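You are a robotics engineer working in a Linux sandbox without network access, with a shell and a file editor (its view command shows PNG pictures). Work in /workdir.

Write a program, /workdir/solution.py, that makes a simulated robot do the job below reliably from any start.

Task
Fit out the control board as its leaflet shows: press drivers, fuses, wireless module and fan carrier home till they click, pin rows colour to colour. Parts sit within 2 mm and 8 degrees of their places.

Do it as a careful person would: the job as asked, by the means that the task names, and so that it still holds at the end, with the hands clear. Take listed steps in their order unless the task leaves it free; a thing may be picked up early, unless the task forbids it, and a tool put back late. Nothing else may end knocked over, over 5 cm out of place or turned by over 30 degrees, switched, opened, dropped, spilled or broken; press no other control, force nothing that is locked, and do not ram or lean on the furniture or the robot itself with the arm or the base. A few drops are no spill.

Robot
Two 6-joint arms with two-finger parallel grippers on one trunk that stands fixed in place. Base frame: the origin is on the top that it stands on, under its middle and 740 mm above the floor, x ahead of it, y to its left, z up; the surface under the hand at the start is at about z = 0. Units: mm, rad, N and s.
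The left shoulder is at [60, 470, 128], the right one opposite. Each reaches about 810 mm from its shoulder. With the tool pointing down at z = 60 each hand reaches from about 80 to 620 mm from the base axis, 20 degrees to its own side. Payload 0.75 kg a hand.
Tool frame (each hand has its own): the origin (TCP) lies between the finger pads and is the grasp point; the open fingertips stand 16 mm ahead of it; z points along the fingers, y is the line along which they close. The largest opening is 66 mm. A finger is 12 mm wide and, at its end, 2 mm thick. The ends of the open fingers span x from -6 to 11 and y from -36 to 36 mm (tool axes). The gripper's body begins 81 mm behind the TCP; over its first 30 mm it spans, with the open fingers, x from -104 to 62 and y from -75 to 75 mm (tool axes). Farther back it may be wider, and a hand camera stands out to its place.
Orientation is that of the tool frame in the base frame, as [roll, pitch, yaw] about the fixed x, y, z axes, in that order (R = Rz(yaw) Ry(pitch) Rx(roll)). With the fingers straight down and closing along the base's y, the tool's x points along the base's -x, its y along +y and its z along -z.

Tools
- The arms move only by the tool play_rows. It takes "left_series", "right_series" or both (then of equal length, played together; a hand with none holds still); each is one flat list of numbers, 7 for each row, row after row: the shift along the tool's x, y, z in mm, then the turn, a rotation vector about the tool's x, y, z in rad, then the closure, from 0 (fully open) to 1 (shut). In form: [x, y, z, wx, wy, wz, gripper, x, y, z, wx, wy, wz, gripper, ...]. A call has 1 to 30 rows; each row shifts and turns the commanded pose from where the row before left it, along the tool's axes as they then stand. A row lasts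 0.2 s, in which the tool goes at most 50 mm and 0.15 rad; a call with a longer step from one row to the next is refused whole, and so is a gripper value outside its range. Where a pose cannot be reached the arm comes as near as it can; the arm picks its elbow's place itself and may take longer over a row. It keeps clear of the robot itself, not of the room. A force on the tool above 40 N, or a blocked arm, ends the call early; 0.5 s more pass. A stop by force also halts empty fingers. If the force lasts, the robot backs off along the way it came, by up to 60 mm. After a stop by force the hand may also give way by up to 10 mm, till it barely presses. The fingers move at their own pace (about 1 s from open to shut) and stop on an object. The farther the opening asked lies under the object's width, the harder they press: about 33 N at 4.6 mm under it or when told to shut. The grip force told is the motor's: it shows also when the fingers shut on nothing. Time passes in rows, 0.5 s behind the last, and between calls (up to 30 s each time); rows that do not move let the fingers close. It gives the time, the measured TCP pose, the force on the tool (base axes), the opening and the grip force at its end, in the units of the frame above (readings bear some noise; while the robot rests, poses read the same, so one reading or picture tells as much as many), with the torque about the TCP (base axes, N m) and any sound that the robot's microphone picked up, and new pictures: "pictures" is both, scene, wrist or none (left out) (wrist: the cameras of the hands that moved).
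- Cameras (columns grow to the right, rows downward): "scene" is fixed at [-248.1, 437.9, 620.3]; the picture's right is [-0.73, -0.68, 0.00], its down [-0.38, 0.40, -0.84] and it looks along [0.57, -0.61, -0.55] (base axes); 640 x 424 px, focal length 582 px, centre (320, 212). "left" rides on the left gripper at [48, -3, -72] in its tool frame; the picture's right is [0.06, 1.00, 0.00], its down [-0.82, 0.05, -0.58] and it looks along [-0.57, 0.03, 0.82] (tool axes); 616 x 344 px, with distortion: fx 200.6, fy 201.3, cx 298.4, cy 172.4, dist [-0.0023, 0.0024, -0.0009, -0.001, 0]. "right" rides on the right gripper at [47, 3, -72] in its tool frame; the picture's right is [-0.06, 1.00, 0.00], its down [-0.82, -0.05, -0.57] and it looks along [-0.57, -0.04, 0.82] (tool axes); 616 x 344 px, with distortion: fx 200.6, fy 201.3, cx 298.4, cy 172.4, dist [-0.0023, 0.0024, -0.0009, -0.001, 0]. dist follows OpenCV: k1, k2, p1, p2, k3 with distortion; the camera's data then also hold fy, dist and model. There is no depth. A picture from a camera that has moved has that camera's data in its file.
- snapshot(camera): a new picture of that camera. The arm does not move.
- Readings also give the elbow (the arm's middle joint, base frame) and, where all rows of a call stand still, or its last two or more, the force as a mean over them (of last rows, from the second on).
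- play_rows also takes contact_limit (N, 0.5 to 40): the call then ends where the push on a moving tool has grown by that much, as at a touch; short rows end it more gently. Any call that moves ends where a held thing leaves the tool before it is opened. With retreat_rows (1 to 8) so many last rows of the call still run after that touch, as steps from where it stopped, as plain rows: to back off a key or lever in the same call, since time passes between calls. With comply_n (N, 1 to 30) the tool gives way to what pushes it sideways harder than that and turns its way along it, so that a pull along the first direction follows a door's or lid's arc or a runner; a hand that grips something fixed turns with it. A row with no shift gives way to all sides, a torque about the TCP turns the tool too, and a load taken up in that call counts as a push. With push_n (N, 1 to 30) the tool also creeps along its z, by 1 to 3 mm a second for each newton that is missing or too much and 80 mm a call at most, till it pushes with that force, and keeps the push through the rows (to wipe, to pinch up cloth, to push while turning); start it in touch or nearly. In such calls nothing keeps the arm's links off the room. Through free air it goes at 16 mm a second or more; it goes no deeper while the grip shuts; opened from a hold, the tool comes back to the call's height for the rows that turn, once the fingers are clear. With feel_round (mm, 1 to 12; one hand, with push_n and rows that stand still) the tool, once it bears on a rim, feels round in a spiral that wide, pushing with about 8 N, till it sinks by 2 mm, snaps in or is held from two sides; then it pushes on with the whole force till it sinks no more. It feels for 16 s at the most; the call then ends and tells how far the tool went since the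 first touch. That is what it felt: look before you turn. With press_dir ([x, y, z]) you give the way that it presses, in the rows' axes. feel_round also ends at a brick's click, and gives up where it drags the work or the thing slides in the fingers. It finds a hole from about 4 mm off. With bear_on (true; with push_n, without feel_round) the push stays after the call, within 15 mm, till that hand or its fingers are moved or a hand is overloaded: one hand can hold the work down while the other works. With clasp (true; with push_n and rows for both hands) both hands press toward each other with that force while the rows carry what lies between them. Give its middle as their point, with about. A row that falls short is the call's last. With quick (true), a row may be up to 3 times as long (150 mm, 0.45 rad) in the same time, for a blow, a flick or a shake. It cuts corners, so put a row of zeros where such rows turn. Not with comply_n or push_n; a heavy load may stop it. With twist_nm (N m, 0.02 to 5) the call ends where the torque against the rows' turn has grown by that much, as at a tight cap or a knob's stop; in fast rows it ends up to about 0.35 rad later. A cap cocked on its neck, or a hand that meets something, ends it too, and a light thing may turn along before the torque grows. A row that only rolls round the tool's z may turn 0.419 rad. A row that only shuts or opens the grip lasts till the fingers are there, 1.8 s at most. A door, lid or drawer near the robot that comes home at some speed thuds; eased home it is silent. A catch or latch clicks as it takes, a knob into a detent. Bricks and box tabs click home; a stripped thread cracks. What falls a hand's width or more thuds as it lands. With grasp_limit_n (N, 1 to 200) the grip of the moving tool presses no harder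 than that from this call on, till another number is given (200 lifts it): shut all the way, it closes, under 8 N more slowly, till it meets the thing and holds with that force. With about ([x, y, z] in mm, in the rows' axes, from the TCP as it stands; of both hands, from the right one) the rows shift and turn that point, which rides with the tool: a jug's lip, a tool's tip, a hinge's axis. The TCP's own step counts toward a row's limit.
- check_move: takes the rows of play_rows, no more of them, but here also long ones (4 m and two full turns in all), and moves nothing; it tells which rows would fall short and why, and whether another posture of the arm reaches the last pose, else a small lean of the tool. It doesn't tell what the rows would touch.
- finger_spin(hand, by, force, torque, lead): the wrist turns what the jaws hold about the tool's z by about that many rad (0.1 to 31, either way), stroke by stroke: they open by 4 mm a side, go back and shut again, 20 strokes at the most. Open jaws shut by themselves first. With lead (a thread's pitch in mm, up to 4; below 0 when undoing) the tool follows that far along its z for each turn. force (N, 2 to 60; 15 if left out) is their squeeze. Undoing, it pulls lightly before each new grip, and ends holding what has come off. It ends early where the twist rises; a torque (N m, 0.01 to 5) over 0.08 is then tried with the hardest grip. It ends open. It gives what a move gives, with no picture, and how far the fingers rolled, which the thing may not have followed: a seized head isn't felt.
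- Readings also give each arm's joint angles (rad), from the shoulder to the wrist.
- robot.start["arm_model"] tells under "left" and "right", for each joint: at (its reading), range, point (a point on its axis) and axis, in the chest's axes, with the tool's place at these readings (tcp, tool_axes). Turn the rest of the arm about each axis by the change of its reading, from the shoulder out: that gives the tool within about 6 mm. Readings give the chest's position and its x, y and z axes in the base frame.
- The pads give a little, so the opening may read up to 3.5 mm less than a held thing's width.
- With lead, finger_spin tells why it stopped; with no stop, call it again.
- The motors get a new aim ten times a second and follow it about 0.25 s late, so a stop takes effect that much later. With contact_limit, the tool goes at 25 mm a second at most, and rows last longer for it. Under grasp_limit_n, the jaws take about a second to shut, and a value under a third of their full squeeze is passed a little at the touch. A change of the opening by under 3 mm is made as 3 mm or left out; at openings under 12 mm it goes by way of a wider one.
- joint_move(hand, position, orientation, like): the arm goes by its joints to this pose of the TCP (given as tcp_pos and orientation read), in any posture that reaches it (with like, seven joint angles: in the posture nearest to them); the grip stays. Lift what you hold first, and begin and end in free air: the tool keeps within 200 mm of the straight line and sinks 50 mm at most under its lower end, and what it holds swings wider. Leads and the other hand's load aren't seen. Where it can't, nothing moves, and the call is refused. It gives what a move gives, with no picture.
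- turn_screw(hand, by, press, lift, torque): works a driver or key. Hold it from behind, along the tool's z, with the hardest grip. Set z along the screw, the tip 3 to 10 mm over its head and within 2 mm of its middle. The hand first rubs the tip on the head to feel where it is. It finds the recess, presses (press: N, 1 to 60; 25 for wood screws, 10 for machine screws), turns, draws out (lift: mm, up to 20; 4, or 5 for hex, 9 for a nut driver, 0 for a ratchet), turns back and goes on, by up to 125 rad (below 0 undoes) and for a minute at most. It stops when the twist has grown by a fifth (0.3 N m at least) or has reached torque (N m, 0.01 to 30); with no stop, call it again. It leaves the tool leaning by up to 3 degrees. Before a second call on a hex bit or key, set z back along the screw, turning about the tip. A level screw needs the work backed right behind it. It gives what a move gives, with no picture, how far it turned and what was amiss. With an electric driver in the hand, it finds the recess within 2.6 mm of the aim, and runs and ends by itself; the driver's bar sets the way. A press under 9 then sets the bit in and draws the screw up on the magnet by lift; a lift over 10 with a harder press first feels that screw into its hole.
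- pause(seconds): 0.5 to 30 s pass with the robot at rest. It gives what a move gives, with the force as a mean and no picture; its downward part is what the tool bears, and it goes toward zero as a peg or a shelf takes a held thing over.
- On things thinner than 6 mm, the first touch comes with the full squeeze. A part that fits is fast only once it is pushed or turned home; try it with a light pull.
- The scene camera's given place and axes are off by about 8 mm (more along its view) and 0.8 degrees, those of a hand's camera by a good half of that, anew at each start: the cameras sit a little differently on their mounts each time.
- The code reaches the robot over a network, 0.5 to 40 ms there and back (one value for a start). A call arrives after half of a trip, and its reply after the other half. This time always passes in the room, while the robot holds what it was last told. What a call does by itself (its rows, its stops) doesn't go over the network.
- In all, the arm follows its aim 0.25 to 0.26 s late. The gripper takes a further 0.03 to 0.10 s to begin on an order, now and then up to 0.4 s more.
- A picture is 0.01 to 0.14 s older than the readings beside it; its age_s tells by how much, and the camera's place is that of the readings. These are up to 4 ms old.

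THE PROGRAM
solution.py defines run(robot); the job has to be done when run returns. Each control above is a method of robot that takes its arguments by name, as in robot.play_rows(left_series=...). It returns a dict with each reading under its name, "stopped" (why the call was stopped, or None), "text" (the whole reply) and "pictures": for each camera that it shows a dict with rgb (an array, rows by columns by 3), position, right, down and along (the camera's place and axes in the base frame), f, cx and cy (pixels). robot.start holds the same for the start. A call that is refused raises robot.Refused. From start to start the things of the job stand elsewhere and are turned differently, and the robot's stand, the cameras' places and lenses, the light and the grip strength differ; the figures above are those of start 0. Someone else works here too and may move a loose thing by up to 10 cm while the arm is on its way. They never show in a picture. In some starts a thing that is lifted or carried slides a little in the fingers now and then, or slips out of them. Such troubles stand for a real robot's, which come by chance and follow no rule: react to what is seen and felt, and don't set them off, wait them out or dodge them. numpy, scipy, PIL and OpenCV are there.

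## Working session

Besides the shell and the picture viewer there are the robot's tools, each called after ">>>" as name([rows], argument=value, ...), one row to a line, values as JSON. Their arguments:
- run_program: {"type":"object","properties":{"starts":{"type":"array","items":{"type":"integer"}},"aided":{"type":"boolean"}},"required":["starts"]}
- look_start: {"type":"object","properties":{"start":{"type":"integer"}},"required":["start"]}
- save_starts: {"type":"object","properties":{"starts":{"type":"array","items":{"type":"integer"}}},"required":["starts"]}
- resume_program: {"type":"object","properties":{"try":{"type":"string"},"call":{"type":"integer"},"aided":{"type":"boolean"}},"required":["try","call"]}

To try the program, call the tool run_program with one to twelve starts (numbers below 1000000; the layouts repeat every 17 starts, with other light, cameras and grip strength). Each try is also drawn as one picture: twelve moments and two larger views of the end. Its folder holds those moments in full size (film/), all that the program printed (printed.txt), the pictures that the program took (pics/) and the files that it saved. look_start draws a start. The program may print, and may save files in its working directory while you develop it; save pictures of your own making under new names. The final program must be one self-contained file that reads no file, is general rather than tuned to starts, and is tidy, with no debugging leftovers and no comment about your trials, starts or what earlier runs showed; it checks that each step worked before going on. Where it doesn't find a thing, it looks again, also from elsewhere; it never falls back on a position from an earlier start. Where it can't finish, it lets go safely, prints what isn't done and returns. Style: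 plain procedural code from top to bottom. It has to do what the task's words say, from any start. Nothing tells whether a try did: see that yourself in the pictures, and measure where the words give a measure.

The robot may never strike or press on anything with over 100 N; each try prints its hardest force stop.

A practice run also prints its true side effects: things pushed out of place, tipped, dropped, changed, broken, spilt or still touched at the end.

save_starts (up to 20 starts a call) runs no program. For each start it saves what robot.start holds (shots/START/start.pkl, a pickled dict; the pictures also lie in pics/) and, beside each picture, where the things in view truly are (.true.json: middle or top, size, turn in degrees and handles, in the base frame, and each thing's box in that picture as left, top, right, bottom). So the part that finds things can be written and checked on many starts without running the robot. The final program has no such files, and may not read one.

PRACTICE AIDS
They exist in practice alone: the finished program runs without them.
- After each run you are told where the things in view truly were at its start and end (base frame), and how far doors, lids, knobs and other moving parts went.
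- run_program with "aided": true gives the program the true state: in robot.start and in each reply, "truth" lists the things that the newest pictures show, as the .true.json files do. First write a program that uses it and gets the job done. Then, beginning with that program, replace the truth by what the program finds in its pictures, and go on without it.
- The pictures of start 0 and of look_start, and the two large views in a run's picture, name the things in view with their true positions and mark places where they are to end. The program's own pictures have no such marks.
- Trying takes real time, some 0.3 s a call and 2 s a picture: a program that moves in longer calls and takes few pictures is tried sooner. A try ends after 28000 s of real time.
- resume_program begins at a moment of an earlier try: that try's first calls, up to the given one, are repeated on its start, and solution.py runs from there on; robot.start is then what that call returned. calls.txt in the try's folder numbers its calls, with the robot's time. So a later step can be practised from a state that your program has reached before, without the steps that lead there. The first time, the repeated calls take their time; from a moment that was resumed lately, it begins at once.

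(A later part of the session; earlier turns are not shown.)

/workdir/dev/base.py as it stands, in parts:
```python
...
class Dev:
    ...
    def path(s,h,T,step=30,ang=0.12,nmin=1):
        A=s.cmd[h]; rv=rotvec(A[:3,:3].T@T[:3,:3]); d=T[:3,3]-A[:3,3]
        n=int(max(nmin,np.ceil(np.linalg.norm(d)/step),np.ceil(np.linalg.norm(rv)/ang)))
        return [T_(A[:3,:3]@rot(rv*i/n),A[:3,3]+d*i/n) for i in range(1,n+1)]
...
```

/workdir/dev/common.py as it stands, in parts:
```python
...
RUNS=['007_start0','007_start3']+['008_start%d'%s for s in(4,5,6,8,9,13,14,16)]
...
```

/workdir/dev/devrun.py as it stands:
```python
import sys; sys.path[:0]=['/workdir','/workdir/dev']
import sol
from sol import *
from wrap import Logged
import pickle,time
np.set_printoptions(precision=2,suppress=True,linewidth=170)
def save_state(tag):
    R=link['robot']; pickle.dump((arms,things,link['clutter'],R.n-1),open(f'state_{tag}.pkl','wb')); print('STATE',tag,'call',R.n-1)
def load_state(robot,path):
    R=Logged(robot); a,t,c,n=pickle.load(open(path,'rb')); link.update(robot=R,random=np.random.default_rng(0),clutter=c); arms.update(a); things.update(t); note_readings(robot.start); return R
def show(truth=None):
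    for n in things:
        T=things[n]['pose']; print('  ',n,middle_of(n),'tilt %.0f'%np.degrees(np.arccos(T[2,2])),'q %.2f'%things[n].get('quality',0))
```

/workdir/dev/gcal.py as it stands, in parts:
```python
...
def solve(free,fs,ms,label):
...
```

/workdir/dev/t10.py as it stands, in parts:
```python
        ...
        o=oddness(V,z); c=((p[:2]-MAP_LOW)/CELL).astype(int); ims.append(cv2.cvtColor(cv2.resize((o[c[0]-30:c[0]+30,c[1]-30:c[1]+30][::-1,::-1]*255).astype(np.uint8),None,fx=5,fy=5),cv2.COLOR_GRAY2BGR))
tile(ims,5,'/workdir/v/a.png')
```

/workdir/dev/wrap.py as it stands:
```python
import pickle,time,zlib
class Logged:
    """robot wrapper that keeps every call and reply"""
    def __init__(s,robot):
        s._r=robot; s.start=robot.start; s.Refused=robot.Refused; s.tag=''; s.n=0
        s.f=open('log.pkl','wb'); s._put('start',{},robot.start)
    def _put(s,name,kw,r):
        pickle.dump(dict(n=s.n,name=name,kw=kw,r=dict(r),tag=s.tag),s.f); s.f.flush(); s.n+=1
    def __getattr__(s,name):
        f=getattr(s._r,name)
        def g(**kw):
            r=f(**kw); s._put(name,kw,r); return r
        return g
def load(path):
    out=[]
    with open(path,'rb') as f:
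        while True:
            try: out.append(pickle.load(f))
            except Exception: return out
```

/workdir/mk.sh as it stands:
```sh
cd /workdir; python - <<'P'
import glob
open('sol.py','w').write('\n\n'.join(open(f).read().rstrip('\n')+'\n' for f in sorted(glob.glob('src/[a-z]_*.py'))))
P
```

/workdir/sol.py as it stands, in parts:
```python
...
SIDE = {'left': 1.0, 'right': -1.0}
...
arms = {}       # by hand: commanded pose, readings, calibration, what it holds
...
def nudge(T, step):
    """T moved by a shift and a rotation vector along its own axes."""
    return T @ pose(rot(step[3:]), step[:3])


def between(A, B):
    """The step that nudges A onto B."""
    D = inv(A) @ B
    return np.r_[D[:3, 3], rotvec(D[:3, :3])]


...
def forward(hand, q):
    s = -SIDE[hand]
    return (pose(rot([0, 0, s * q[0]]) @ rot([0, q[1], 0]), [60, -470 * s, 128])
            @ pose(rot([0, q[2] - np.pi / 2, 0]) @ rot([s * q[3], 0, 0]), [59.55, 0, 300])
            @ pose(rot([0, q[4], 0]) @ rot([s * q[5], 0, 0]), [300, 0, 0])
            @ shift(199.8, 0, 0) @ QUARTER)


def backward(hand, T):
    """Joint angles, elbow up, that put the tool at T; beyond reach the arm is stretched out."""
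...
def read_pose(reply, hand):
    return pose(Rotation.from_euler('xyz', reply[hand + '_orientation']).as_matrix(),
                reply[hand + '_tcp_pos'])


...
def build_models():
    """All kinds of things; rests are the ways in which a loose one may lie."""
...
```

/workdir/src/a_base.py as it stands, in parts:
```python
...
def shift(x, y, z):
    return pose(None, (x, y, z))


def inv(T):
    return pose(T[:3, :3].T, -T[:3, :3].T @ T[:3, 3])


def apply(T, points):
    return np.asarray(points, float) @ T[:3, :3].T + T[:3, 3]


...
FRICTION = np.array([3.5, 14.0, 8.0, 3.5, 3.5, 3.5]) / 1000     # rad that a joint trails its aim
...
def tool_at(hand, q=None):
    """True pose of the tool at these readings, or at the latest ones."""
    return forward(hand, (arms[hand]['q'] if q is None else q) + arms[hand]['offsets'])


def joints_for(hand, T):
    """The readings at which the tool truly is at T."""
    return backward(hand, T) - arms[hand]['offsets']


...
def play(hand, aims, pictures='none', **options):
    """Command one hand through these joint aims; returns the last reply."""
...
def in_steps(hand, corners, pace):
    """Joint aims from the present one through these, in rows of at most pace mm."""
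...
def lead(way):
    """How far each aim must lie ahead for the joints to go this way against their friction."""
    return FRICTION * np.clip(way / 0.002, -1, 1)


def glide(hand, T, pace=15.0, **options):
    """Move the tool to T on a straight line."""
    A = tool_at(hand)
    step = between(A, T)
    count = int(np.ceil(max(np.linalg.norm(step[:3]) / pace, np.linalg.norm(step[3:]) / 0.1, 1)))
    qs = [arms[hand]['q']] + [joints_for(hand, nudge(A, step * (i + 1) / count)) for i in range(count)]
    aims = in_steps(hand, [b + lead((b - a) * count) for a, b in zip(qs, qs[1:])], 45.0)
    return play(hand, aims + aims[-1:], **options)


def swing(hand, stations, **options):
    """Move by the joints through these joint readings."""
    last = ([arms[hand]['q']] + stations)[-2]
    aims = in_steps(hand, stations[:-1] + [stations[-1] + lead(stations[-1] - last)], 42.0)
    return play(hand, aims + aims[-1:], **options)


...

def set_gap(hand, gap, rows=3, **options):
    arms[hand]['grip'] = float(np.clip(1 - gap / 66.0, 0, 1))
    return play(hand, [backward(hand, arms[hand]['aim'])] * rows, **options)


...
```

>>> resume_program(try="010_start0", call=48, aided=true)

```text
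start 0: the program ran to its end; ended at 241 s after 78 calls; force stops 0; side effects: none; picture: runs/011_start0/film.png
truly, at the start (base frame, mm): blue motor driver middle [349.0, 172.0, 7.0], turned 131.0 degrees; blue motor driver middle [338.0, 102.0, 12.0], turned 83.0 degrees; blue motor driver middle [422.0, 72.0, 7.0], turned 20.0 degrees; gold motor driver middle [379.0, -125.0, 7.0], turned 155.0 degrees; red fuse middle [151.0, 50.0, 3.0], turned 58.0 degrees; yellow fuse middle [380.0, 122.0, 3.0], turned -27.0 degrees; wireless module middle [369.0, -2.0, 7.0], turned -88.0 degrees; fan carrier middle [307.0, -359.0, 24.0], turned 28.0 degrees; spare gear middle [281.0, 234.0, 25.0], turned -90.0 degrees; board leaflet middle [568.0, -166.0, 133.0], turned -87.0 degrees; cover nut middle [281.0, 379.0, 97.0], turned -90.0 degrees; extruder cover middle [281.0, 424.0, 85.0], turned -90.0 degrees; stripped gear middle [281.0, 413.0, 68.0], turned -84.0 degrees; extruder leaflet middle [585.0, 424.0, 133.0], turned -90.0 degrees
truly, at the end (base frame, mm): blue motor driver middle [299.0, -125.0, 26.0], turned -90.0 degrees; blue motor driver middle [338.0, 102.0, 12.0], turned 83.0 degrees; blue motor driver middle [422.0, 72.0, 7.0], turned 20.0 degrees; gold motor driver middle [379.0, -125.0, 7.0], turned 155.0 degrees; red fuse middle [151.0, 50.0, 3.0], turned 58.0 degrees; yellow fuse middle [380.0, 122.0, 3.0], turned -27.0 degrees; wireless module middle [369.0, -2.0, 7.0], turned -88.0 degrees; fan carrier middle [307.0, -359.0, 24.0], turned 28.0 degrees; spare gear middle [281.0, 234.0, 25.0], turned -90.0 degrees; board leaflet middle [568.0, -166.0, 133.0], turned -87.0 degrees; extruder leaflet middle [585.0, 424.0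, 133.0], turned -90.0 degrees
[[ 1.    0.   -0.01  4.39]
 [ 0.   -1.    0.01 -0.13]
 [-0.01 -0.01 -1.   22.54]
 [ 0.    0.    0.    1.  ]]
   board [0.5  0.41 0.15 0.16 0.5  0.04]
   board [ 0.67  0.48  0.3   0.13  0.57 -0.03]
STATE lined call 3
(0, 0) [-0.11 -0.33  7.94] [1.  2.  0.1] -> [0.86 0.11 4.89] [0.4 1.7 6.3] []
(1, 0) [ 0.2  -0.18  6.23] [ 1.8  7.  -4. ] -> [5.21 3.47 5.67] [3.6 5.7 6.3] []
(-1, 0) [-0.71  0.17  7.85] [ 1.3  2.8 -4.2] -> [2.88 5.87 5.6 ] [2.6 3.5 5.7] []
(2, 0) [ 3.17 -3.59  6.96] [-0.3  1.3 -6.1] -> [6.7  1.09 5.28] [0.9 3.6 5.6] []
(-2, 0) [-2.46  0.81  8.  ] [0.6 2.  1.5] -> [-2.61  0.86  4.92] [ 4.2  6.1 13.9] []
(0, 1) [-1.34 -0.1   6.12] [-2.9 -3.7 -2. ] -> [4.3  4.72 5.47] [1.3 0.4 5.3] []
(0, -1) [ 0.03 -3.12  7.72] [-2.1 -2.9  0.7] -> [ 2.29 -0.15  5.09] [0.1 0.5 6.7] []
(0, 2) [-0.14  0.18  6.05] [-2.6 -6.8 -5.3] -> [3.69 7.63 5.3 ] [4.7 4.9 9.4] []
(0, -2) [-0.96 -1.81  6.53] [-4.5 -7.2 -2. ] -> [3.22 4.   4.95] [0.8 0.6 3.3] []
(0, 0) [-0.93 -2.31  5.83] [-0.4 -1.7  1.2] -> [ 0.71 -0.21  4.38] [ 1.2 -0.2 10. ] []
8 [ 0.64 -0.02  4.18] [-1.2 -1.2 11.6] [] [([300.0, -125.0, 31.0], -90.0, 0)]
12 [0.64 0.   4.18] [-0.5 -1.7 15.5] [] [([300.0, -125.0, 31.0], -90.0, 0)]
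16 [0.54 0.1  4.08] [-1.4 -0.8 18.6] [] [([300.0, -125.0, 31.0], -90.0, 0)]
20 [-0.11  0.15 -1.6 ] [-2.1 -2.3 20.2] ['heard: snap'] [([299.0, -125.0, 25.0], -90.0, 0)]
25 [-0.06  0.23 -1.78] [-3.2 -5.4 28.8] [] [([300.0, -125.0, 25.0], -90.0, 1)]
30 [ 0.19  0.47 -2.07] [-4.3 -7.2 34.4] [] [([300.0, -125.0, 25.0], -90.0, 0)]
dict_keys(['stopped', 'text', 'time', 'left_tcp_pos', 'left_orientation', 'left_force', 'left_mean force', 'left_moment', 'left_finger_gap', 'left_gripper_force', 'left_joint angles', 'left_elbow', 'right_tcp_pos', 'right_orientation', 'right_force', 'right_mean force', 'right_moment', 'right_finger_gap', 'right_gripper_force', 'right_joint angles', 'right_elbow', "right joints allow a turn about the tool's z of", 'chest position', 'chest axes', 'truth', 'pictures'])
[([299.0, -125.0, 26.0], -90.0, 0)]
```

```bash
cd /workdir && head -30 runs/010_start0/calls.txt | cut -c1-100 | tail -12; tail -8 runs/010_start0/calls.txt | cut -c1-100
```

```text
19 69.8 s play_rows
20 72.9 s play_rows
21 76.0 s play_rows
22 80.4 s play_rows
23 95.4 s play_rows
24 103.4 s play_rows
25 105.0 s play_rows
26 106.8 s play_rows
27 107.5 s play_rows
28 108.2 s play_rows
29 109.1 s play_rows
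30 109.8 s play_rows
46 131.4 s play_rows
47 131.5 s snapshot
48 135.7 s play_rows
49 142.2 s play_rows
50 143.2 s play_rows
51 144.7 s play_rows
52 145.9 s play_rows
53 150.5 s play_rows
```

```bash
cd /workdir/dev && cat > t12.py <<'E'
from common import *
run=sys.argv[1]; hand=sys.argv[2]
L=load(f'/workdir/runs/{run}/log.pkl'); a,t,c,n=pickle.load(open(sys.argv[3],'rb')); arms.update(a)
aim=a[hand]['aim']; prev=None
for e in L[n+1:n+int(sys.argv[4])]:
    if e['name']!='play_rows' or hand+'_series' not in e['kw']: continue
    rows=np.reshape(e['kw'][hand+'_series'],(-1,7)); q0=backward(hand,aim)
    for r in rows: aim=nudge(aim,r[:6])
    P=read_pose(e['r'],hand); q=backward(hand,P); qa=backward(hand,aim)
    print(e['n'],'push' if 'push_n' in e['kw'] else '    ','cmd',np.round((qa-q0)*1e3).astype(int),'moved',np.round((q-prev)*1e3).astype(int) if prev is not None else '','aim-q',np.round((qa-q)*1e3).astype(int),'mm',np.round(aim[:3,3]-P[:3,3],1),'F',e['r'][hand+'_force'])
    prev=q
E
python t12.py 011_start0 right /workdir/runs/011_start0/state_lined.pkl 32
```

```text
4      cmd [  0   4 -13   1  -4   2] moved  aim-q [-3 14 -6  9 -4 -3] mm [ 0.7  1.6 -4.4] F [-3.0, -4.5, 2.1]
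5      cmd [  3 -14   6   5   4  -1] moved [ 0 -1  1  3 -1  0] aim-q [ 0  1 -1 11  1 -4] mm [-1.8  1.3 -0.1] F [-0.3, -0.4, -1.5]
6      cmd [ 0 -1 -7  0 -1 -1] moved [ 0  1 -3  1  1  0] aim-q [ 0 -1 -4 11 -1 -6] mm [-0.5  2.6  1.6] F [-5.2, -8.3, -2.0]
7      cmd [ 0  1 13  0 -3 -1] moved [ 1  0 -1  1 -2  0] aim-q [-1  0  9 10 -2 -7] mm [-2.6 -1.3 -2.2] F [4.0, 5.4, 1.8]
8      cmd [  1   0   3 -10   2  -2] moved [-1 -2  5  1 -1 -5] aim-q [ 1  2  7 -1  1 -4] mm [-1.7 -2.  -2.5] F [1.0, 2.0, 0.1]
9 push cmd [0 0 0 0 0 0] moved [  0   1   9  -1 -20  -2] aim-q [ 2  0 -3  0 21 -2] mm [-2.5 -2.3  0.6] F [0.4, 1.7, 6.3]
10      cmd [ -3  12 -22   3  26   7] moved [  0   7 -11   0  15   0] aim-q [ -1   6 -14   2  32   5] mm [-1.3 -1.7  1.4] F [-6.2, -7.2, 3.0]
11      cmd [  3 -21  -4  -2   6   3] moved [ 2 -1 -2 -2  6 10] aim-q [  0 -15 -16   2  31  -2] mm [-0.2  0.3 10.5] F [-2.7, -2.8, -3.4]
12      cmd [ -4  -5  12   3   0 -10] moved [ -1  -1   1   3  -1 -11] aim-q [ -3 -19  -5   3  32   0] mm [-1.5 -3.2  9.4] F [6.8, 11.1, 1.0]
13      cmd [-2 -4 -8 -3  0  6] moved [0 0 0 1 1 3] aim-q [ -4 -23 -12  -1  32   3] mm [ 1.2 -1.6 12.9] F [-0.2, 3.7, -3.6]
14      cmd [-1 -4 -2  1  0  2] moved [0 0 0 0 0 1] aim-q [ -6 -27 -13   0  31   3] mm [ 2.  -1.2 14.9] F [3.2, 5.9, -1.6]
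15      cmd [ -1  -4  -2   0 -10  -5] moved [-2 -1  0  3  0 -4] aim-q [ -5 -30 -15  -3  21   2] mm [ 3.8  0.8 16.7] F [1.8, 7.0, -4.0]
16 push cmd [0 0 0 0 0 0] moved [ -4  -2   6  -1 -35  -2] aim-q [ -1 -28 -21  -2  56   5] mm [-0.8 -2.3 17.4] F [3.6, 5.7, 6.3]
17      cmd [ 12 -17 -12  -7  38  14] moved [  9   0  -1 -13  25  14] aim-q [  3 -45 -32   4  70   5] mm [-1.8  0.6 27.5] F [5.0, 5.9, -3.3]
18      cmd [-3 -5  9  9  5 -6] moved [ 0 -3  1 12  9 -7] aim-q [ -1 -47 -24   0  66   6] mm [-1.2 -1.9 26.2] F [6.7, 10.6, -3.5]
19      cmd [ 0 -1 -8 -8 -9  5] moved [  1  -1   3 -10   0  10] aim-q [ -1 -47 -35   2  57   1] mm [ 1.9  2.5 29.3] F [0.4, -0.8, -4.9]
20      cmd [ 1 -1 -5  6  0 -6] moved [ 0 -2 -3  4 -5 -3] aim-q [ -1 -46 -38   4  62  -1] mm [ 1.2  2.6 29.6] F [1.3, 2.8, -4.2]
21 push cmd [0 0 0 0 0 0] moved [  0  -1  11   1 -48  -1] aim-q [ -1 -45 -49   3 110  -1] mm [-1.9 -2.4 32. ] F [2.6, 3.5, 5.7]
22      cmd [-11  22 -29   3  58 -11] moved [ -9  12 -18   8  51 -13] aim-q [ -3 -34 -61  -2 117   2] mm [ 0.4 -2.1 31. ] F [-6.4, -6.4, 1.2]
23      cmd [  6 -22  -9  -7   7   5] moved [ 1  0 -4 -1  5  2] aim-q [  2 -56 -66  -8 119   6] mm [ 0.8  0.3 41.8] F [-0.3, -0.7, -3.5]
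24      cmd [-3 -5 13 -4 -8  3] moved [ 3  0 -1 -7  1  4] aim-q [ -4 -62 -52  -5 110   5] mm [ 1.2 -2.6 40.3] F [3.4, 6.8, -1.4]
25      cmd [-3 -4 -2 11 -3 -5] moved [ 0  0 -1  0  0  2] aim-q [ -7 -66 -54   6 107  -2] mm [ 1.1 -1.2 42.6] F [6.7, 11.8, 0.8]
26      cmd [-3 -5  7  1 -1 -3] moved [ 0 -3  5  0 -6  0] aim-q [ -9 -68 -52   7 112  -5] mm [ 0.9 -2.8 42.8] F [7.5, 13.6, -1.9]
27      cmd [ -2   0 -15  -4   7  -2] moved [-10  -2   0   2   9 -10] aim-q [ -2 -67 -66   1 110   3] mm [ 1.8  2.1 46.2] F [-0.3, 1.3, -6.1]
28 push cmd [0 0 0 0 0 0] moved [  0  -1   8   0 -39  -3] aim-q [ -1 -66 -74   1 150   5] mm [-1.3 -2.  48. ] F [0.9, 3.6, 5.6]
29      cmd [ 19 -16 -13  -2  36  21] moved [13 -2  1 -2 22 18] aim-q [  5 -80 -88   0 164   8] mm [-2.4  0.7 57.8] F [2.9, 4.0, -3.1]
30      cmd [ 3 -3 -4  1  6 -3] moved [4 0 0 0 8 2] aim-q [  4 -82 -92   1 162   3] mm [-1.1  1.7 60. ] F [1.9, 2.7, -4.4]
31      cmd [-9 -3 -4  0  0 -3] moved [-2 -1  0  1  3 -2] aim-q [ -4 -85 -96   0 159   2] mm [ 2.4  1.3 62. ] F [1.9, 2.9, -4.4]
32      cmd [  2  -2  -4   1 -11   3] moved [ 0 -3 -1 -4 -6  1] aim-q [ -1 -84 -98   5 154   4] mm [ 1.8  3.6 62.5] F [1.7, 2.4, -3.6]
33      cmd [ 0 22  5  3  4  1] moved [ 1  0 -1  1  1  3] aim-q [ -2 -62 -92   7 156   2] mm [ 0.   1.4 51.6] F [-4.7, -6.6, -2.5]
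34      cmd [ 1 -2 16  3  3 -3] moved [ 0  0  0  8  2 -4] aim-q [ -1 -65 -76   2 158   3] mm [-2.5 -3.  48.1] F [0.6, 2.0, 1.5]
```

```bash
cd /workdir/dev && cat > t13.py <<'E'
from common import *
def jac(hand,q):
    T=forward(hand,q); R=T[:3,:3]; cols=[]
    for k in range(6):
        s=between(T,forward(hand,q+1e-5*np.eye(6)[k]))/1e-5; cols.append(np.r_[R@s[:3]/1000,R@s[3:]])
    return np.array(cols).T
import matplotlib; matplotlib.use('Agg'); import matplotlib.pyplot as plt
fig,ax=plt.subplots(2,6,figsize=(19,7))
for run in RUNS[:6]+['010_start0']:
    L=load(f'/workdir/runs/{run}/log.pkl'); aim={h:read_pose(L[0]['r'],h) for h in SIDE}; D=[]
    if run.startswith('010'): a=pickle.load(open('/workdir/runs/009_start0/state_survey.pkl','rb'))[0]; aim={h:a[h]['aim'] for h in SIDE}
    for e in L[1:]:
        if e['name']!='play_rows': continue
        if 'push_n' in e['kw'] or 'out of reach' in e['r']['text'] or e['r']['stopped']: break
        for h in SIDE:
            if h+'_series' in e['kw']:
                for r in np.reshape(e['kw'][h+'_series'],(-1,7)): aim[h]=nudge(aim[h],r[:6])
                q=backward(h,read_pose(e['r'],h)); d=backward(h,aim[h])-q
                tau=jac(h,q).T@np.r_[e['r'][h+'_force'],e['r'][h+'_moment']]; D.append(np.r_[d*1e3,tau,h=='right'])
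    D=np.array(D)
    for k in range(6):
        for s in (0,1): ax[s,k].plot(D[D[:,12]==s,k],D[D[:,12]==s,6+k],'.'); ax[s,k].grid(True); ax[s,k].set_xlim(-30,30)
plt.tight_layout(); plt.savefig('/workdir/v/a.png',dpi=80)
E
python t13.py
```

```text
Traceback (most recent call last):
  File "/workdir/dev/t13.py", line 7, in <module>
    import matplotlib; matplotlib.use('Agg'); import matplotlib.pyplot as plt
    ^^^^^^^^^^^^^^^^^
ModuleNotFoundError: No module named 'matplotlib'
```

View /workdir/v/a.png

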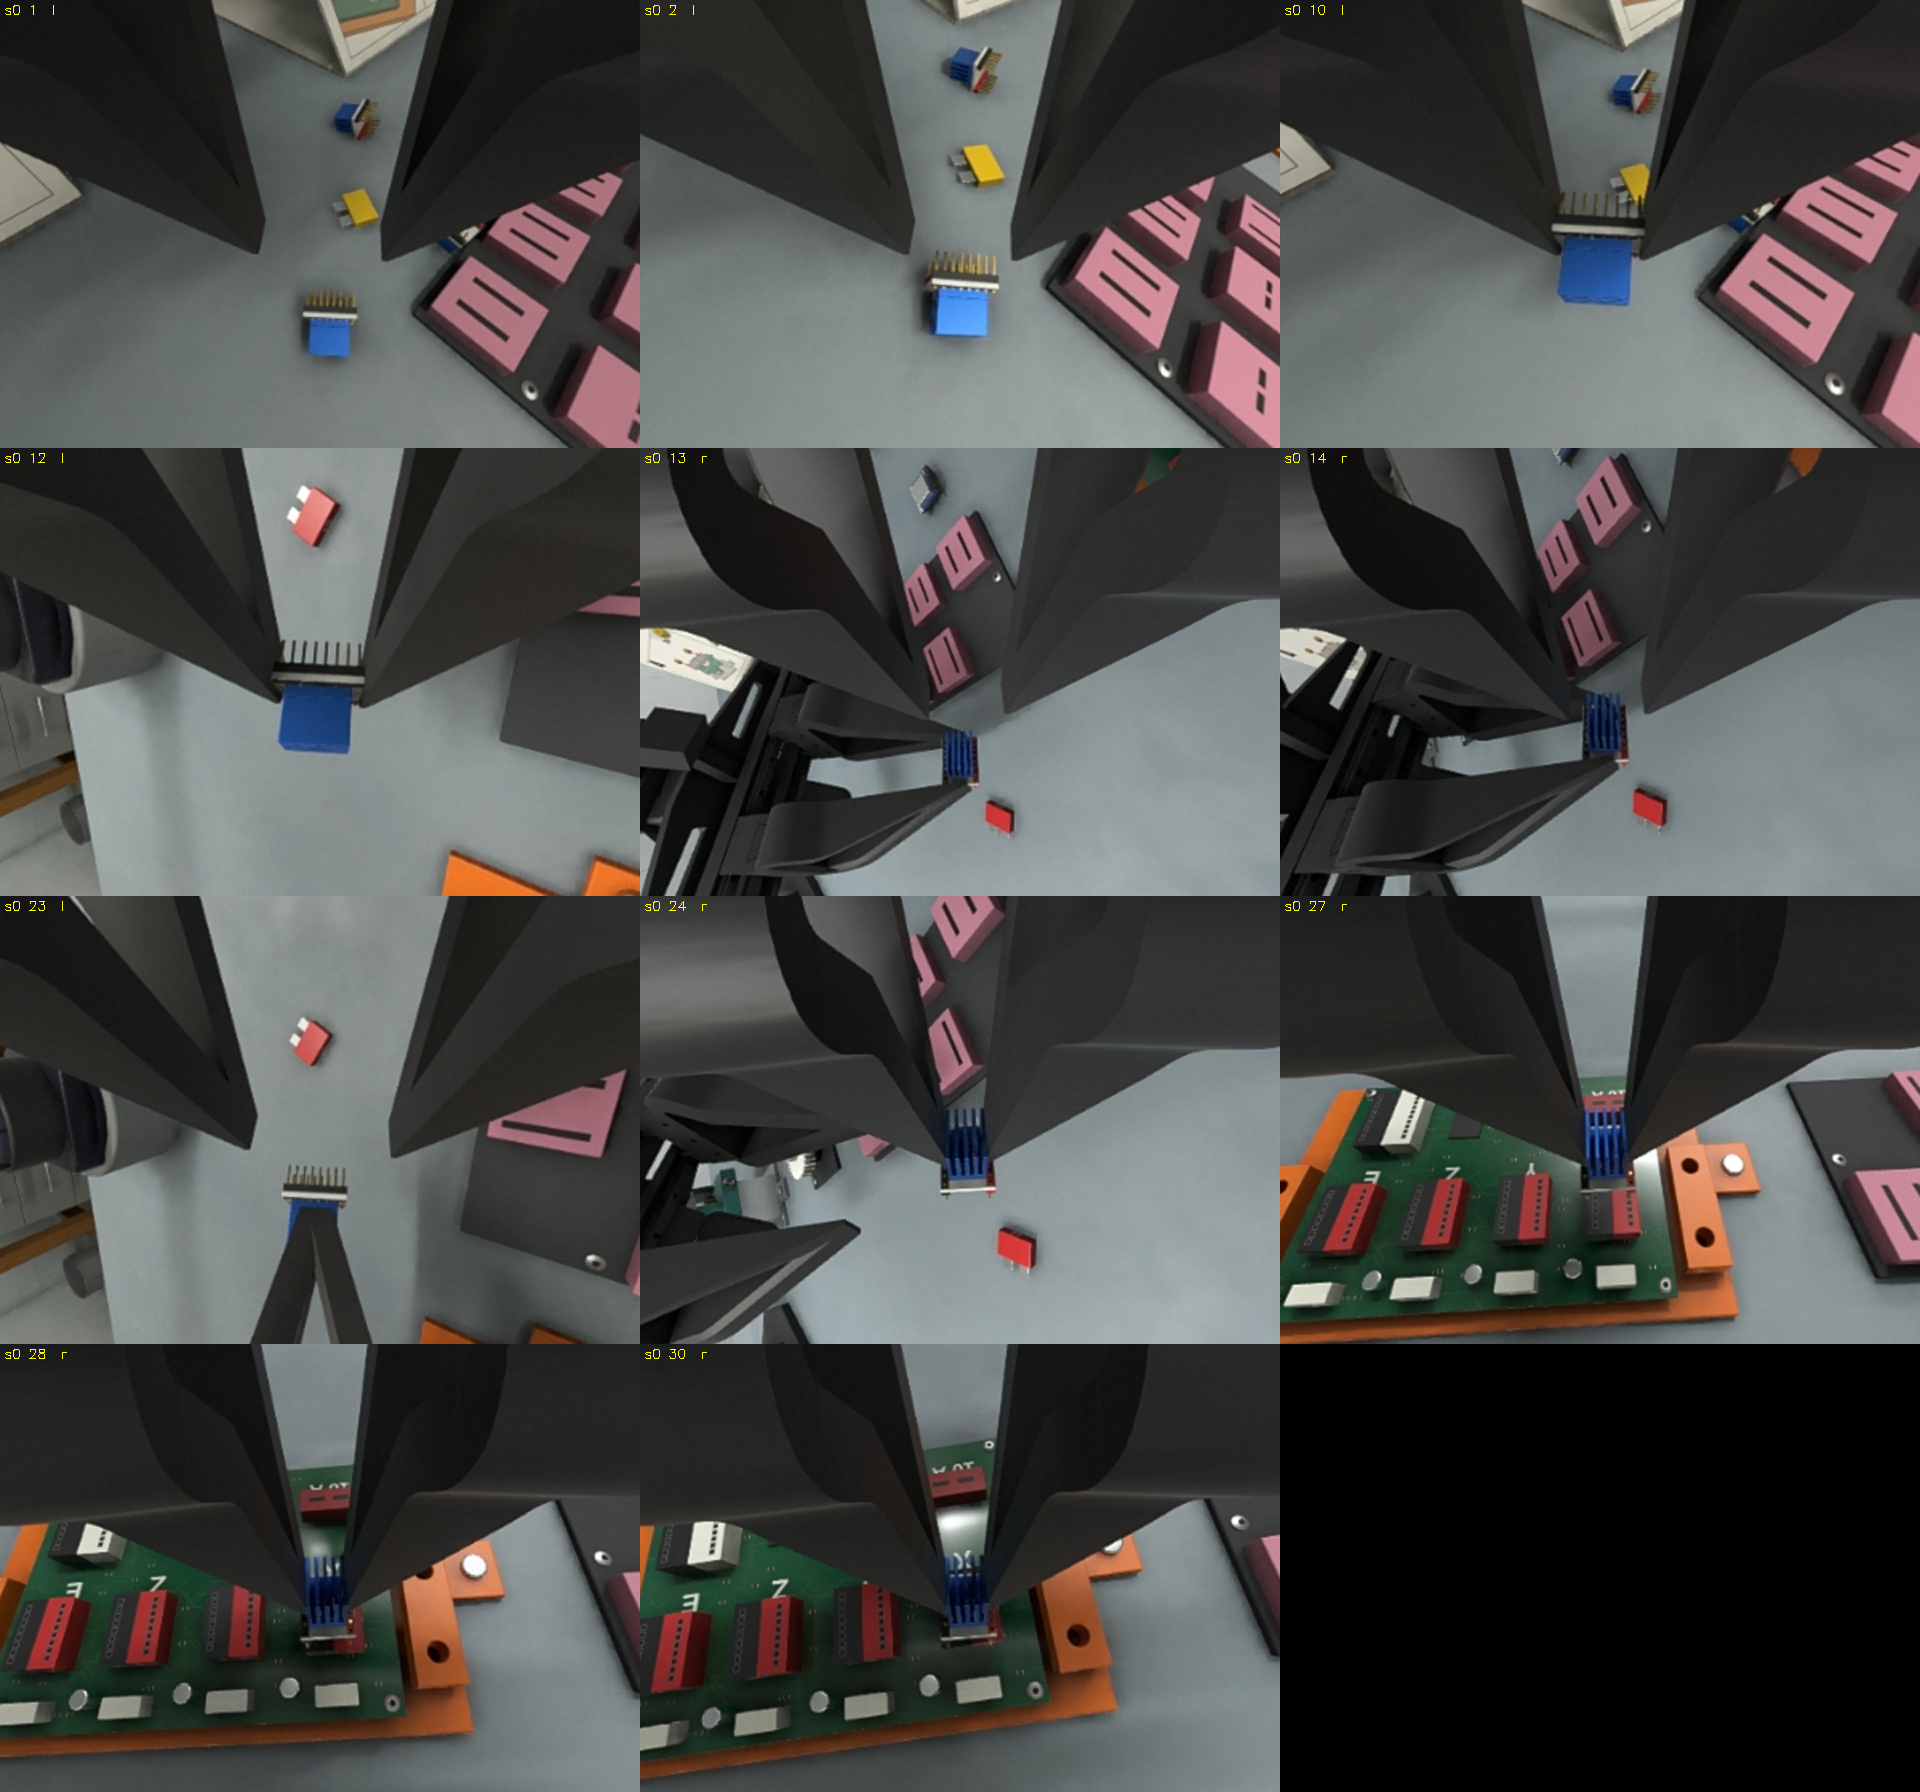

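```bash
cd /workdir/dev && cat >> common.py <<'E'
def jac(hand,q):
    T=forward(hand,q); R=T[:3,:3]; cols=[]
    for k in range(6):
        s=between(T,forward(hand,q+1e-5*np.eye(6)[k]))/1e-5; cols.append(np.r_[R@s[:3]/1000,R@s[3:]])
    return np.array(cols).T
E
cat > t13.py <<'E'
from common import *
A=[]
for run in RUNS[:8]+['010_start0']:
    L=load(f'/workdir/runs/{run}/log.pkl'); aim={h:read_pose(L[0]['r'],h) for h in SIDE}; D=[]
    if run.startswith('010'): a=pickle.load(open('/workdir/runs/009_start0/state_survey.pkl','rb'))[0]; aim={h:a[h]['aim'] for h in SIDE}
    for e in L[1:]:
        if e['name']!='play_rows': continue
        if 'push_n' in e['kw'] or 'out of reach' in e['r']['text'] or e['r']['stopped']: break
        for h in SIDE:
            if h+'_series' in e['kw']:
                for r in np.reshape(e['kw'][h+'_series'],(-1,7)): aim[h]=nudge(aim[h],r[:6])
                q=backward(h,read_pose(e['r'],h)); d=backward(h,aim[h])-q
                tau=jac(h,q).T@np.r_[e['r'][h+'_force'],e['r'][h+'_moment']]; D.append(np.r_[d*1e3,tau,h=='right'])
    D=np.array(D); A.append(D); o=[]
    for k in range(6):
        p=np.polyfit(D[:,6+k],D[:,k],1); o.append('%.1f %+.1f (%.1f)'%(p[0],p[1],np.std(np.polyval(p,D[:,6+k])-D[:,k])))
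    print(run,len(D),' | '.join(o), 'tau',np.percentile(np.abs(D[:,6:12]),75,axis=0))
print(A[-1][:26].round(2))
E
python t13.py
```

```text
007_start0 33 -2.2 -1.6 (3.9) | -4.3 +0.5 (10.9) | -1.8 +3.9 (4.9) | -12.4 +3.7 (5.4) | -0.6 -4.0 (5.2) | -51.1 -0.5 (5.7) tau [0.79 1.63 3.29 0.24 1.99 0.04]
007_start3 32 -2.6 -1.7 (3.1) | 0.7 +0.1 (17.5) | -3.4 +4.0 (8.9) | -12.9 +6.5 (7.8) | 1.6 -4.2 (7.4) | -46.1 -3.9 (6.2) tau [0.77 2.07 3.24 0.22 2.11 0.04]
008_start4 43 -2.9 +0.5 (3.9) | -2.8 +1.7 (16.1) | -2.6 -0.4 (5.2) | -9.5 +1.8 (6.1) | 0.9 -1.5 (6.1) | -101.4 +2.6 (6.6) tau [0.67 1.82 3.31 0.22 2.11 0.04]
008_start5 43 -0.7 -1.9 (3.1) | -1.8 +6.2 (10.8) | -3.0 -2.5 (6.3) | -8.6 +5.1 (7.1) | -0.2 +0.7 (5.6) | -55.3 -3.1 (6.3) tau [0.61 1.86 3.46 0.31 1.96 0.04]
008_start6 41 -2.3 -0.7 (2.6) | -2.3 -0.6 (15.4) | -2.7 +3.5 (10.1) | -10.7 +3.5 (4.7) | 0.8 -4.0 (8.4) | -62.4 -1.3 (4.5) tau [0.71 1.8  2.88 0.27 1.94 0.03]
008_start8 47 -2.0 -0.8 (4.3) | -3.1 +1.4 (15.6) | -3.0 -1.5 (10.3) | -11.8 +2.4 (6.2) | 1.5 +0.1 (6.8) | -50.8 +0.4 (6.5) tau [0.79 1.97 3.14 0.29 2.14 0.04]
008_start9 38 -2.2 -0.1 (3.5) | -3.0 +3.6 (11.0) | -2.3 -2.0 (5.9) | -13.2 +2.0 (6.0) | -0.5 -1.5 (5.9) | -17.8 +1.1 (6.7) tau [0.66 1.94 3.03 0.31 1.87 0.04]
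008_start13 40 -0.3 -0.6 (4.4) | -5.4 +4.8 (10.3) | -2.8 -4.1 (7.1) | -8.7 +1.0 (4.6) | -0.3 +0.0 (6.0) | -127.0 +0.0 (6.5) tau [0.64 1.79 2.82 0.29 1.75 0.04]
010_start0 27 0.1 +0.6 (2.8) | -7.8 -1.5 (11.1) | -3.1 +1.5 (3.3) | -4.8 +3.7 (7.2) | 0.2 -1.1 (5.3) | 45.4 -1.0 (5.8) tau [0.68 1.65 2.76 0.34 1.57 0.05]
[[  6.41   8.85  -2.4   -5.3   -9.15   0.54  -0.61   0.76   3.63   0.     2.46   0.04   0.  ]
 [ -3.74  10.87  -4.47   0.61   2.43  -4.35   0.5    0.53   2.77  -0.12   1.57  -0.     0.  ]
 [  1.78   1.7    9.68  -2.09  -4.7    2.9   -0.35  -1.04  -1.3   -0.14  -0.21   0.     0.  ]
 [ -3.42 -17.34  11.6   -1.61 -10.58   0.81   0.48  -0.35  -3.1    0.02  -1.8   -0.03   0.  ]
 [  0.47 -23.18  11.08   1.21  -8.94   0.67  -0.01  -0.23  -2.94  -0.05  -1.69   0.03   0.  ]
 [ -0.6  -25.38   2.46   0.56  -5.23   3.06   0.1    1.43  -0.69   0.09  -0.9    0.05   0.  ]
 [  0.13 -24.57   9.24  -4.29  -6.54   6.42   0.32   0.3   -2.93   0.06  -1.9    0.01   0.  ]
 [  0.23   0.84   9.9   -5.8   -4.72   6.79   0.17  -1.31  -2.35   0.05  -0.85   0.04   0.  ]
 [  0.03   1.28   7.97  -5.72  -3.25   6.43   0.07  -2.05  -2.74  -0.01  -0.84   0.05   0.  ]
 [ -1.66 -20.62  -3.86  -0.59   0.39   3.87   0.     2.73   1.92   0.1   -0.13   0.03   0.  ]
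 [  2.87  12.58   8.    15.84   2.3   -9.75  -0.41  -1.9   -1.52   0.34   0.31  -0.07   0.  ]
 [  1.03  18.52 -11.82  11.13  -0.19  -5.52   1.15  -0.27   2.84  -0.95   1.56  -0.07   1.  ]
 [  6.66  18.23  -8.22  19.78  -7.29 -15.1    1.53  -0.32   2.86  -0.94   1.57  -0.08   1.  ]
 [  4.49  16.46 -11.05   9.26  -0.15   2.61   1.02  -0.78   2.44  -0.81   1.44  -0.12   1.  ]
 [  1.49  15.85 -11.     9.36   3.25  -5.38   1.09  -0.58   2.48  -0.77   1.41  -0.04   1.  ]
 [ -2.57  -2.24   3.66   4.99   3.73  -4.7    0.96   0.09   0.45  -0.17   0.13  -0.02   1.  ]
 [  0.67 -12.6    7.77  11.16   0.98  -4.58  -0.55   1.66  -0.61   0.22  -1.06   0.05   1.  ]
 [ -0.5  -13.15   8.46  16.57   5.85 -11.27  -1.01   1.47  -1.18   0.38  -1.28   0.05   1.  ]
 [  0.27  -0.25   0.58  15.34   7.42 -13.44  -0.09   0.22  -0.15  -0.06  -0.23  -0.07   1.  ]
 [  0.61  -0.29  -1.65   7.62   7.61  -1.97  -0.48  -0.3   -1.     0.13  -0.62  -0.05   1.  ]
 [  1.44   9.41   4.41   8.19   4.19  -1.03   0.01  -1.47  -1.12   0.22  -0.    -0.07   0.  ]
 [ -0.46 -22.4   10.34   4.48   0.51   4.37  -0.74   1.64  -1.47   0.41  -1.54   0.04   0.  ]
 [ -0.07  -1.3    4.8   -4.15   5.27  -3.33   0.15   0.    -2.02   0.05  -1.58   0.03   0.  ]
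 [ -3.53  16.95   7.27   0.3   -9.34  -6.57   0.49  -1.8   -1.82   0.33  -0.24   0.04   1.  ]
 [ -3.38  16.66   3.73   5.77  -2.98   0.2    0.19  -1.77  -2.06   0.15  -0.36   0.01   1.  ]
 [  4.98  14.77   7.21  -2.83  -4.34   8.62  -0.06  -1.91  -1.96  -0.22  -0.23  -0.03   1.  ]]
```

```bash
cd /workdir && python - <<'P'
s=open('src/a_base.py').read()
a=s.index('def glide'); b=s.index('def set_gap')
s=s[:a]+'''def swing(hand, stations, pace=42.0, **options):
    """Move by the joints through these readings; where they end corrects the notion of the aim."""
    arm, starts = arms[hand], [arms[hand]['q']] + stations
    aims = in_steps(hand, [b + lead(b - a) for a, b in zip(starts, stations)], pace)
    reply = play(hand, aims + aims[-1:], **options)
    if not reply['stopped']:
        moved = np.abs(starts[-1] - starts[-2]) > 2 * FRICTION
        arm['aim'] = forward(hand, backward(hand, arm['aim']) + 0.5 * moved * np.clip(arm['q'] - stations[-1], -0.04, 0.04))
    return reply


def glide(hand, T, pace=15.0, **options):
    """Move the tool to T on a straight line."""
    A = tool_at(hand)
    step = between(A, T)
    count = int(np.ceil(max(np.linalg.norm(step[:3]) / 30, np.linalg.norm(step[3:]) / 0.15, 1)))
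    return swing(hand, [joints_for(hand, nudge(A, step * (i + 1) / count)) for i in range(count)], pace, **options)


def trim(hand, T, point, within, tries):
    """Bring a point of the tool to where it is at T, but for its depth, by the wrist: its joints stick least."""
    arm, goal = arms[hand], apply(T, point)
    for _ in range(tries):
        here = tool_at(hand)
        miss = (goal - apply(here, point)) @ here[:3, :2]
        if np.linalg.norm(miss) < within:
            return
        rates = [(apply(tool_at(hand, arm['q'] + 1e-4 * each), point) - apply(here, point)) @ here[:3, :2] / 1e-4
                 for each in np.eye(6)[3:5]]
        way = np.r_[0, 0, 0, np.linalg.solve(np.array(rates).T, miss), 0]
        way[5] = -np.cos(arm['q'][4]) * way[3]
        aim = backward(hand, arm['aim'])
        slack = np.clip(FRICTION - (aim - arm['q']) * np.sign(way), 0, 1.5 * FRICTION)
        play(hand, [aim + 0.8 * way + 0.7 * slack * np.clip(way / 0.002, -1, 1)])
        print('      trim', miss.round(2), ((goal - apply(tool_at(hand), point)) @ here[:3, :2]).round(2))


'''+s[b:]
open('src/a_base.py','w').write(s)
P
sh mk.sh
cat > solution.py <<'E'
import sys; sys.path[:0]=['/workdir','/workdir/dev']
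from devrun import *
def tr(r,name='blue motor driver'):
    t=[x for x in r.get('truth') or [] if x['name']==name and x['centre'][1]<-80]
    return [(x['centre'],x['yaw'],x['tilt']) for x in t]
def snd(r): return [l for l in r['text'].split('\n') if not l.startswith(('left_','right_','chest','time','right joints','left joints'))]
def run(robot):
    build_models(); R=load_state(robot,'/workdir/runs/011_start0/state_lined.pkl')
    load=arms['right']['holds']; goal=pickle.load(open('/workdir/runs/011_start0/goal.pkl','rb'))
    still=lambda n:[backward('right',arms['right']['aim'])]*n
    where=lambda:between(goal,tool_at('right')@load['pose'])[:3]
    pin=apply(load['pose'],[0,0,-6])
    for dx,dy,mode in ((0,0,0),(1,0,0),(-1,0,0),(1.7,0,0),(-1.7,0,0),(0,1,0),(0,-1,0),(0,1.7,0),(0,-1.7,0),(2,0,1),(0,2,1),(-1.5,-1.5,1)):
        at=lambda z:goal@shift(dx,dy,z)@inv(load['pose'])
        glide('right',at(30)); glide('right',at(8),8); a=where(); trim('right',at(8),pin,0.35,5); b=where()
        if mode==0:
            q=arms['right']['q']; way=joints_for('right',shift(0,0,4-b[2])@tool_at('right'))-q; aim=backward('right',arms['right']['aim'])
            r=play('right',[aim+way*k/3 for k in(1,2,3)]); c=where()
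            r=play('right',[aim+way+np.array([0,.015,.004,0,0,0])*k/2 for k in(1,2)])
        else: c=''; r=play('right',still(5),push_n=9,feel_round=3)
        print((dx,dy),a,b,c,'->',where(),arms['right']['force'],snd(r),r['stopped'])
E
```

```text
(no output)
```

>>> resume_program(try="011_start0", call=51, aided=true)

```text
start 0: the program ran to its end; ended at 277 s after 82 calls; force stops 0; side effects: cb driver0 is still touched; picture: runs/012_start0/film.png
truly, at the start (base frame, mm): blue motor driver middle [349.0, 172.0, 7.0], turned 131.0 degrees; blue motor driver middle [338.0, 102.0, 12.0], turned 83.0 degrees; blue motor driver middle [422.0, 72.0, 7.0], turned 20.0 degrees; gold motor driver middle [379.0, -125.0, 7.0], turned 155.0 degrees; red fuse middle [151.0, 50.0, 3.0], turned 58.0 degrees; yellow fuse middle [380.0, 122.0, 3.0], turned -27.0 degrees; wireless module middle [369.0, -2.0, 7.0], turned -88.0 degrees; fan carrier middle [307.0, -359.0, 24.0], turned 28.0 degrees; spare gear middle [281.0, 234.0, 25.0], turned -90.0 degrees; board leaflet middle [568.0, -166.0, 133.0], turned -87.0 degrees; cover nut middle [281.0, 379.0, 97.0], turned -90.0 degrees; extruder cover middle [281.0, 424.0, 85.0], turned -90.0 degrees; stripped gear middle [281.0, 413.0, 68.0], turned -84.0 degrees; extruder leaflet middle [585.0, 424.0, 133.0], turned -90.0 degrees
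truly, at the end (base frame, mm): blue motor driver middle [299.0, -125.0, 26.0], turned -89.0 degrees; blue motor driver middle [338.0, 102.0, 12.0], turned 83.0 degrees; blue motor driver middle [422.0, 72.0, 7.0], turned 20.0 degrees; gold motor driver middle [379.0, -125.0, 7.0], turned 155.0 degrees; red fuse middle [151.0, 50.0, 3.0], turned 58.0 degrees; yellow fuse middle [380.0, 122.0, 3.0], turned -27.0 degrees; wireless module middle [369.0, -2.0, 7.0], turned -88.0 degrees; fan carrier middle [307.0, -359.0, 24.0], turned 28.0 degrees; spare gear middle [281.0, 234.0, 25.0], turned -90.0 degrees; board leaflet middle [568.0, -166.0, 133.0], turned -87.0 degrees; extruder leaflet middle [585.0, 424.0, 133.0], turned -90.0 degrees
10.43] [-0.1   1.3  10.43] [0.9  0.14 5.47] -> [0.91 0.13 5.08] [ 1.   1.5 17.9] [] None
      trim [-2.03 -0.13] [-0.04 -0.62]
      trim [-0.04 -0.62] [ 0.71 -0.69]
      trim [ 0.72 -0.69] [ 1.62 -0.15]
      trim [ 1.62 -0.15] [0.43 0.65]
      trim [0.44 0.65] [-1.14 -0.68]
(0, -1) [ 1.98 -1.12  9.89] [ 1.09 -1.67  7.59] [ 1.4  -1.38  6.2 ] -> [ 1.35 -1.28  5.51] [ 1.8  1.7 17.2] [] None
(0, 1.7) [-0.25  1.8   7.84] [-0.25  1.8   7.84] [ 1.05 -0.02  5.67] -> [1.   0.08 5.27] [ 1.1  0.9 18.3] [] None
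      trim [-1.26 -0.44] [0.06 0.19]
(0, -1.7) [ 1.23 -2.12 10.08] [-0.07 -1.51  9.05] [-0.69 -2.02  5.15] -> [-0.69 -1.92  5.15] [ 1.8  1.7 19.4] [] None
      trim [-0.48 -0.89] [ 0.56 -0.05]
      trim [ 0.56 -0.05] [1.1  0.66]
      trim [1.1  0.66] [-0.68 -0.6 ]
      trim [-0.68 -0.6 ] [-0.19 -0.4 ]
      trim [-0.19 -0.4 ] [0.25 0.59]
(2, 0) [ 2.47 -0.87  9.08] [1.71 0.57 7.58]  -> [-0.41 -0.34  0.33] [-1.4 -0.4 -2.5] ['the right tool went since the first touch: [-2.7, -1.8, -5.0]', 'heard: snap', 'stopped in row 5 (right hand): it sank and bears again, or is held from two sides; the commanded pose is now the measured one'] stopped in row 5 (right hand): it sank and bears again, or is held from two sides; the commanded pose is now the measured one
      trim [0.38 1.51] [0.63 0.42]
      trim [0.62 0.42] [-0.35 -1.73]
      trim [-0.34 -1.71] [-0.22 -1.67]
      trim [-0.21 -1.67] [-0.22 -1.67]
      trim [-0.22 -1.67] [-0.59 -1.5 ]
(0, 2) [-0.39  3.51  7.33] [0.6  0.49 5.33]  -> [-0.19 -0.07 -1.12] [-1.6 -0.8 -0.2] ['the right tool went since the first touch: [-1.0, -0.6, -6.0]', 'heard: snap', 'stopped in row 5 (right hand): it sank and bears again, or is held from two sides; the commanded pose is now the measured one'] stopped in row 5 (right hand): it sank and bears again, or is held from two sides; the commanded pose is now the measured one
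      trim [-0.64 -0.46] [-0.45 -0.56]
      trim [-0.45 -0.56] [-0.3  -0.66]
      trim [-0.3  -0.66] [0.14 0.71]
      trim [0.14 0.7 ] [0.53 1.25]
      trim [0.52 1.25] [-0.27 -0.06]
(-1.5, -1.5) [-0.87 -1.94  7.54] [-1.26 -1.54  6.24]  -> [-0.43 -0.13 -0.89] [-0.5 -1.4 -1.4] ['the right tool went since the first touch: [0.8, 1.7, -6.2]', 'heard: snap', 'stopped in row 5 (right hand): it sank and bears again, or is held from two sides; the commanded pose is now the measured one'] stopped in row 5 (right hand): it sank and bears again, or is held from two sides; the commanded pose is now the measured one
```

```bash
cd /workdir && grep -v trim runs/012_start0/printed.txt | cut -c1-150 | head -7; grep -c trim runs/012_start0/printed.txt
```

```text
(0, 0) [-0.07 -0.27  8.54] [-0.07 -0.27  8.54] [ 0.16 -0.09  5.36] -> [-0.13 -0.1   3.56] [ 2.   1.8 12. ] [] None
(1, 0) [1.24 0.41 9.98] [ 1.   -0.14  8.87] [ 0.82 -0.15  6.38] -> [ 0.37 -0.    4.57] [-3.3 -2.6 10.4] [] None
(-1, 0) [-1.07  0.84 11.05] [-1.18 -0.76  7.85] [-0.56  0.02  5.96] -> [-0.25  0.17  4.37] [-0.3 -2.6  9.5] [] None
(1.7, 0) [ 3.24  0.91 10.4 ] [3.04 0.52 8.68] [2.91 0.27 6.3 ] -> [2.93 0.37 5.5 ] [ 1.1  3.1 16.8] [] None
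(-1.7, 0) [-1.75  1.1  10.63] [-1.2  -0.15  7.33] [ 0.08 -0.02  6.36] -> [ 0.19 -0.03  4.37] [ 2.1  3.3 10.3] [] None
(0, 1) [-0.1   1.3  10.43] [-0.1   1.3  10.43] [0.9  0.14 5.47] -> [0.91 0.13 5.08] [ 1.   1.5 17.9] [] None
(0, -1) [ 1.98 -1.12  9.89] [ 1.09 -1.67  7.59] [ 1.4  -1.38  6.2 ] -> [ 1.35 -1.28  5.51] [ 1.8  1.7 17.2] [] None
37
```

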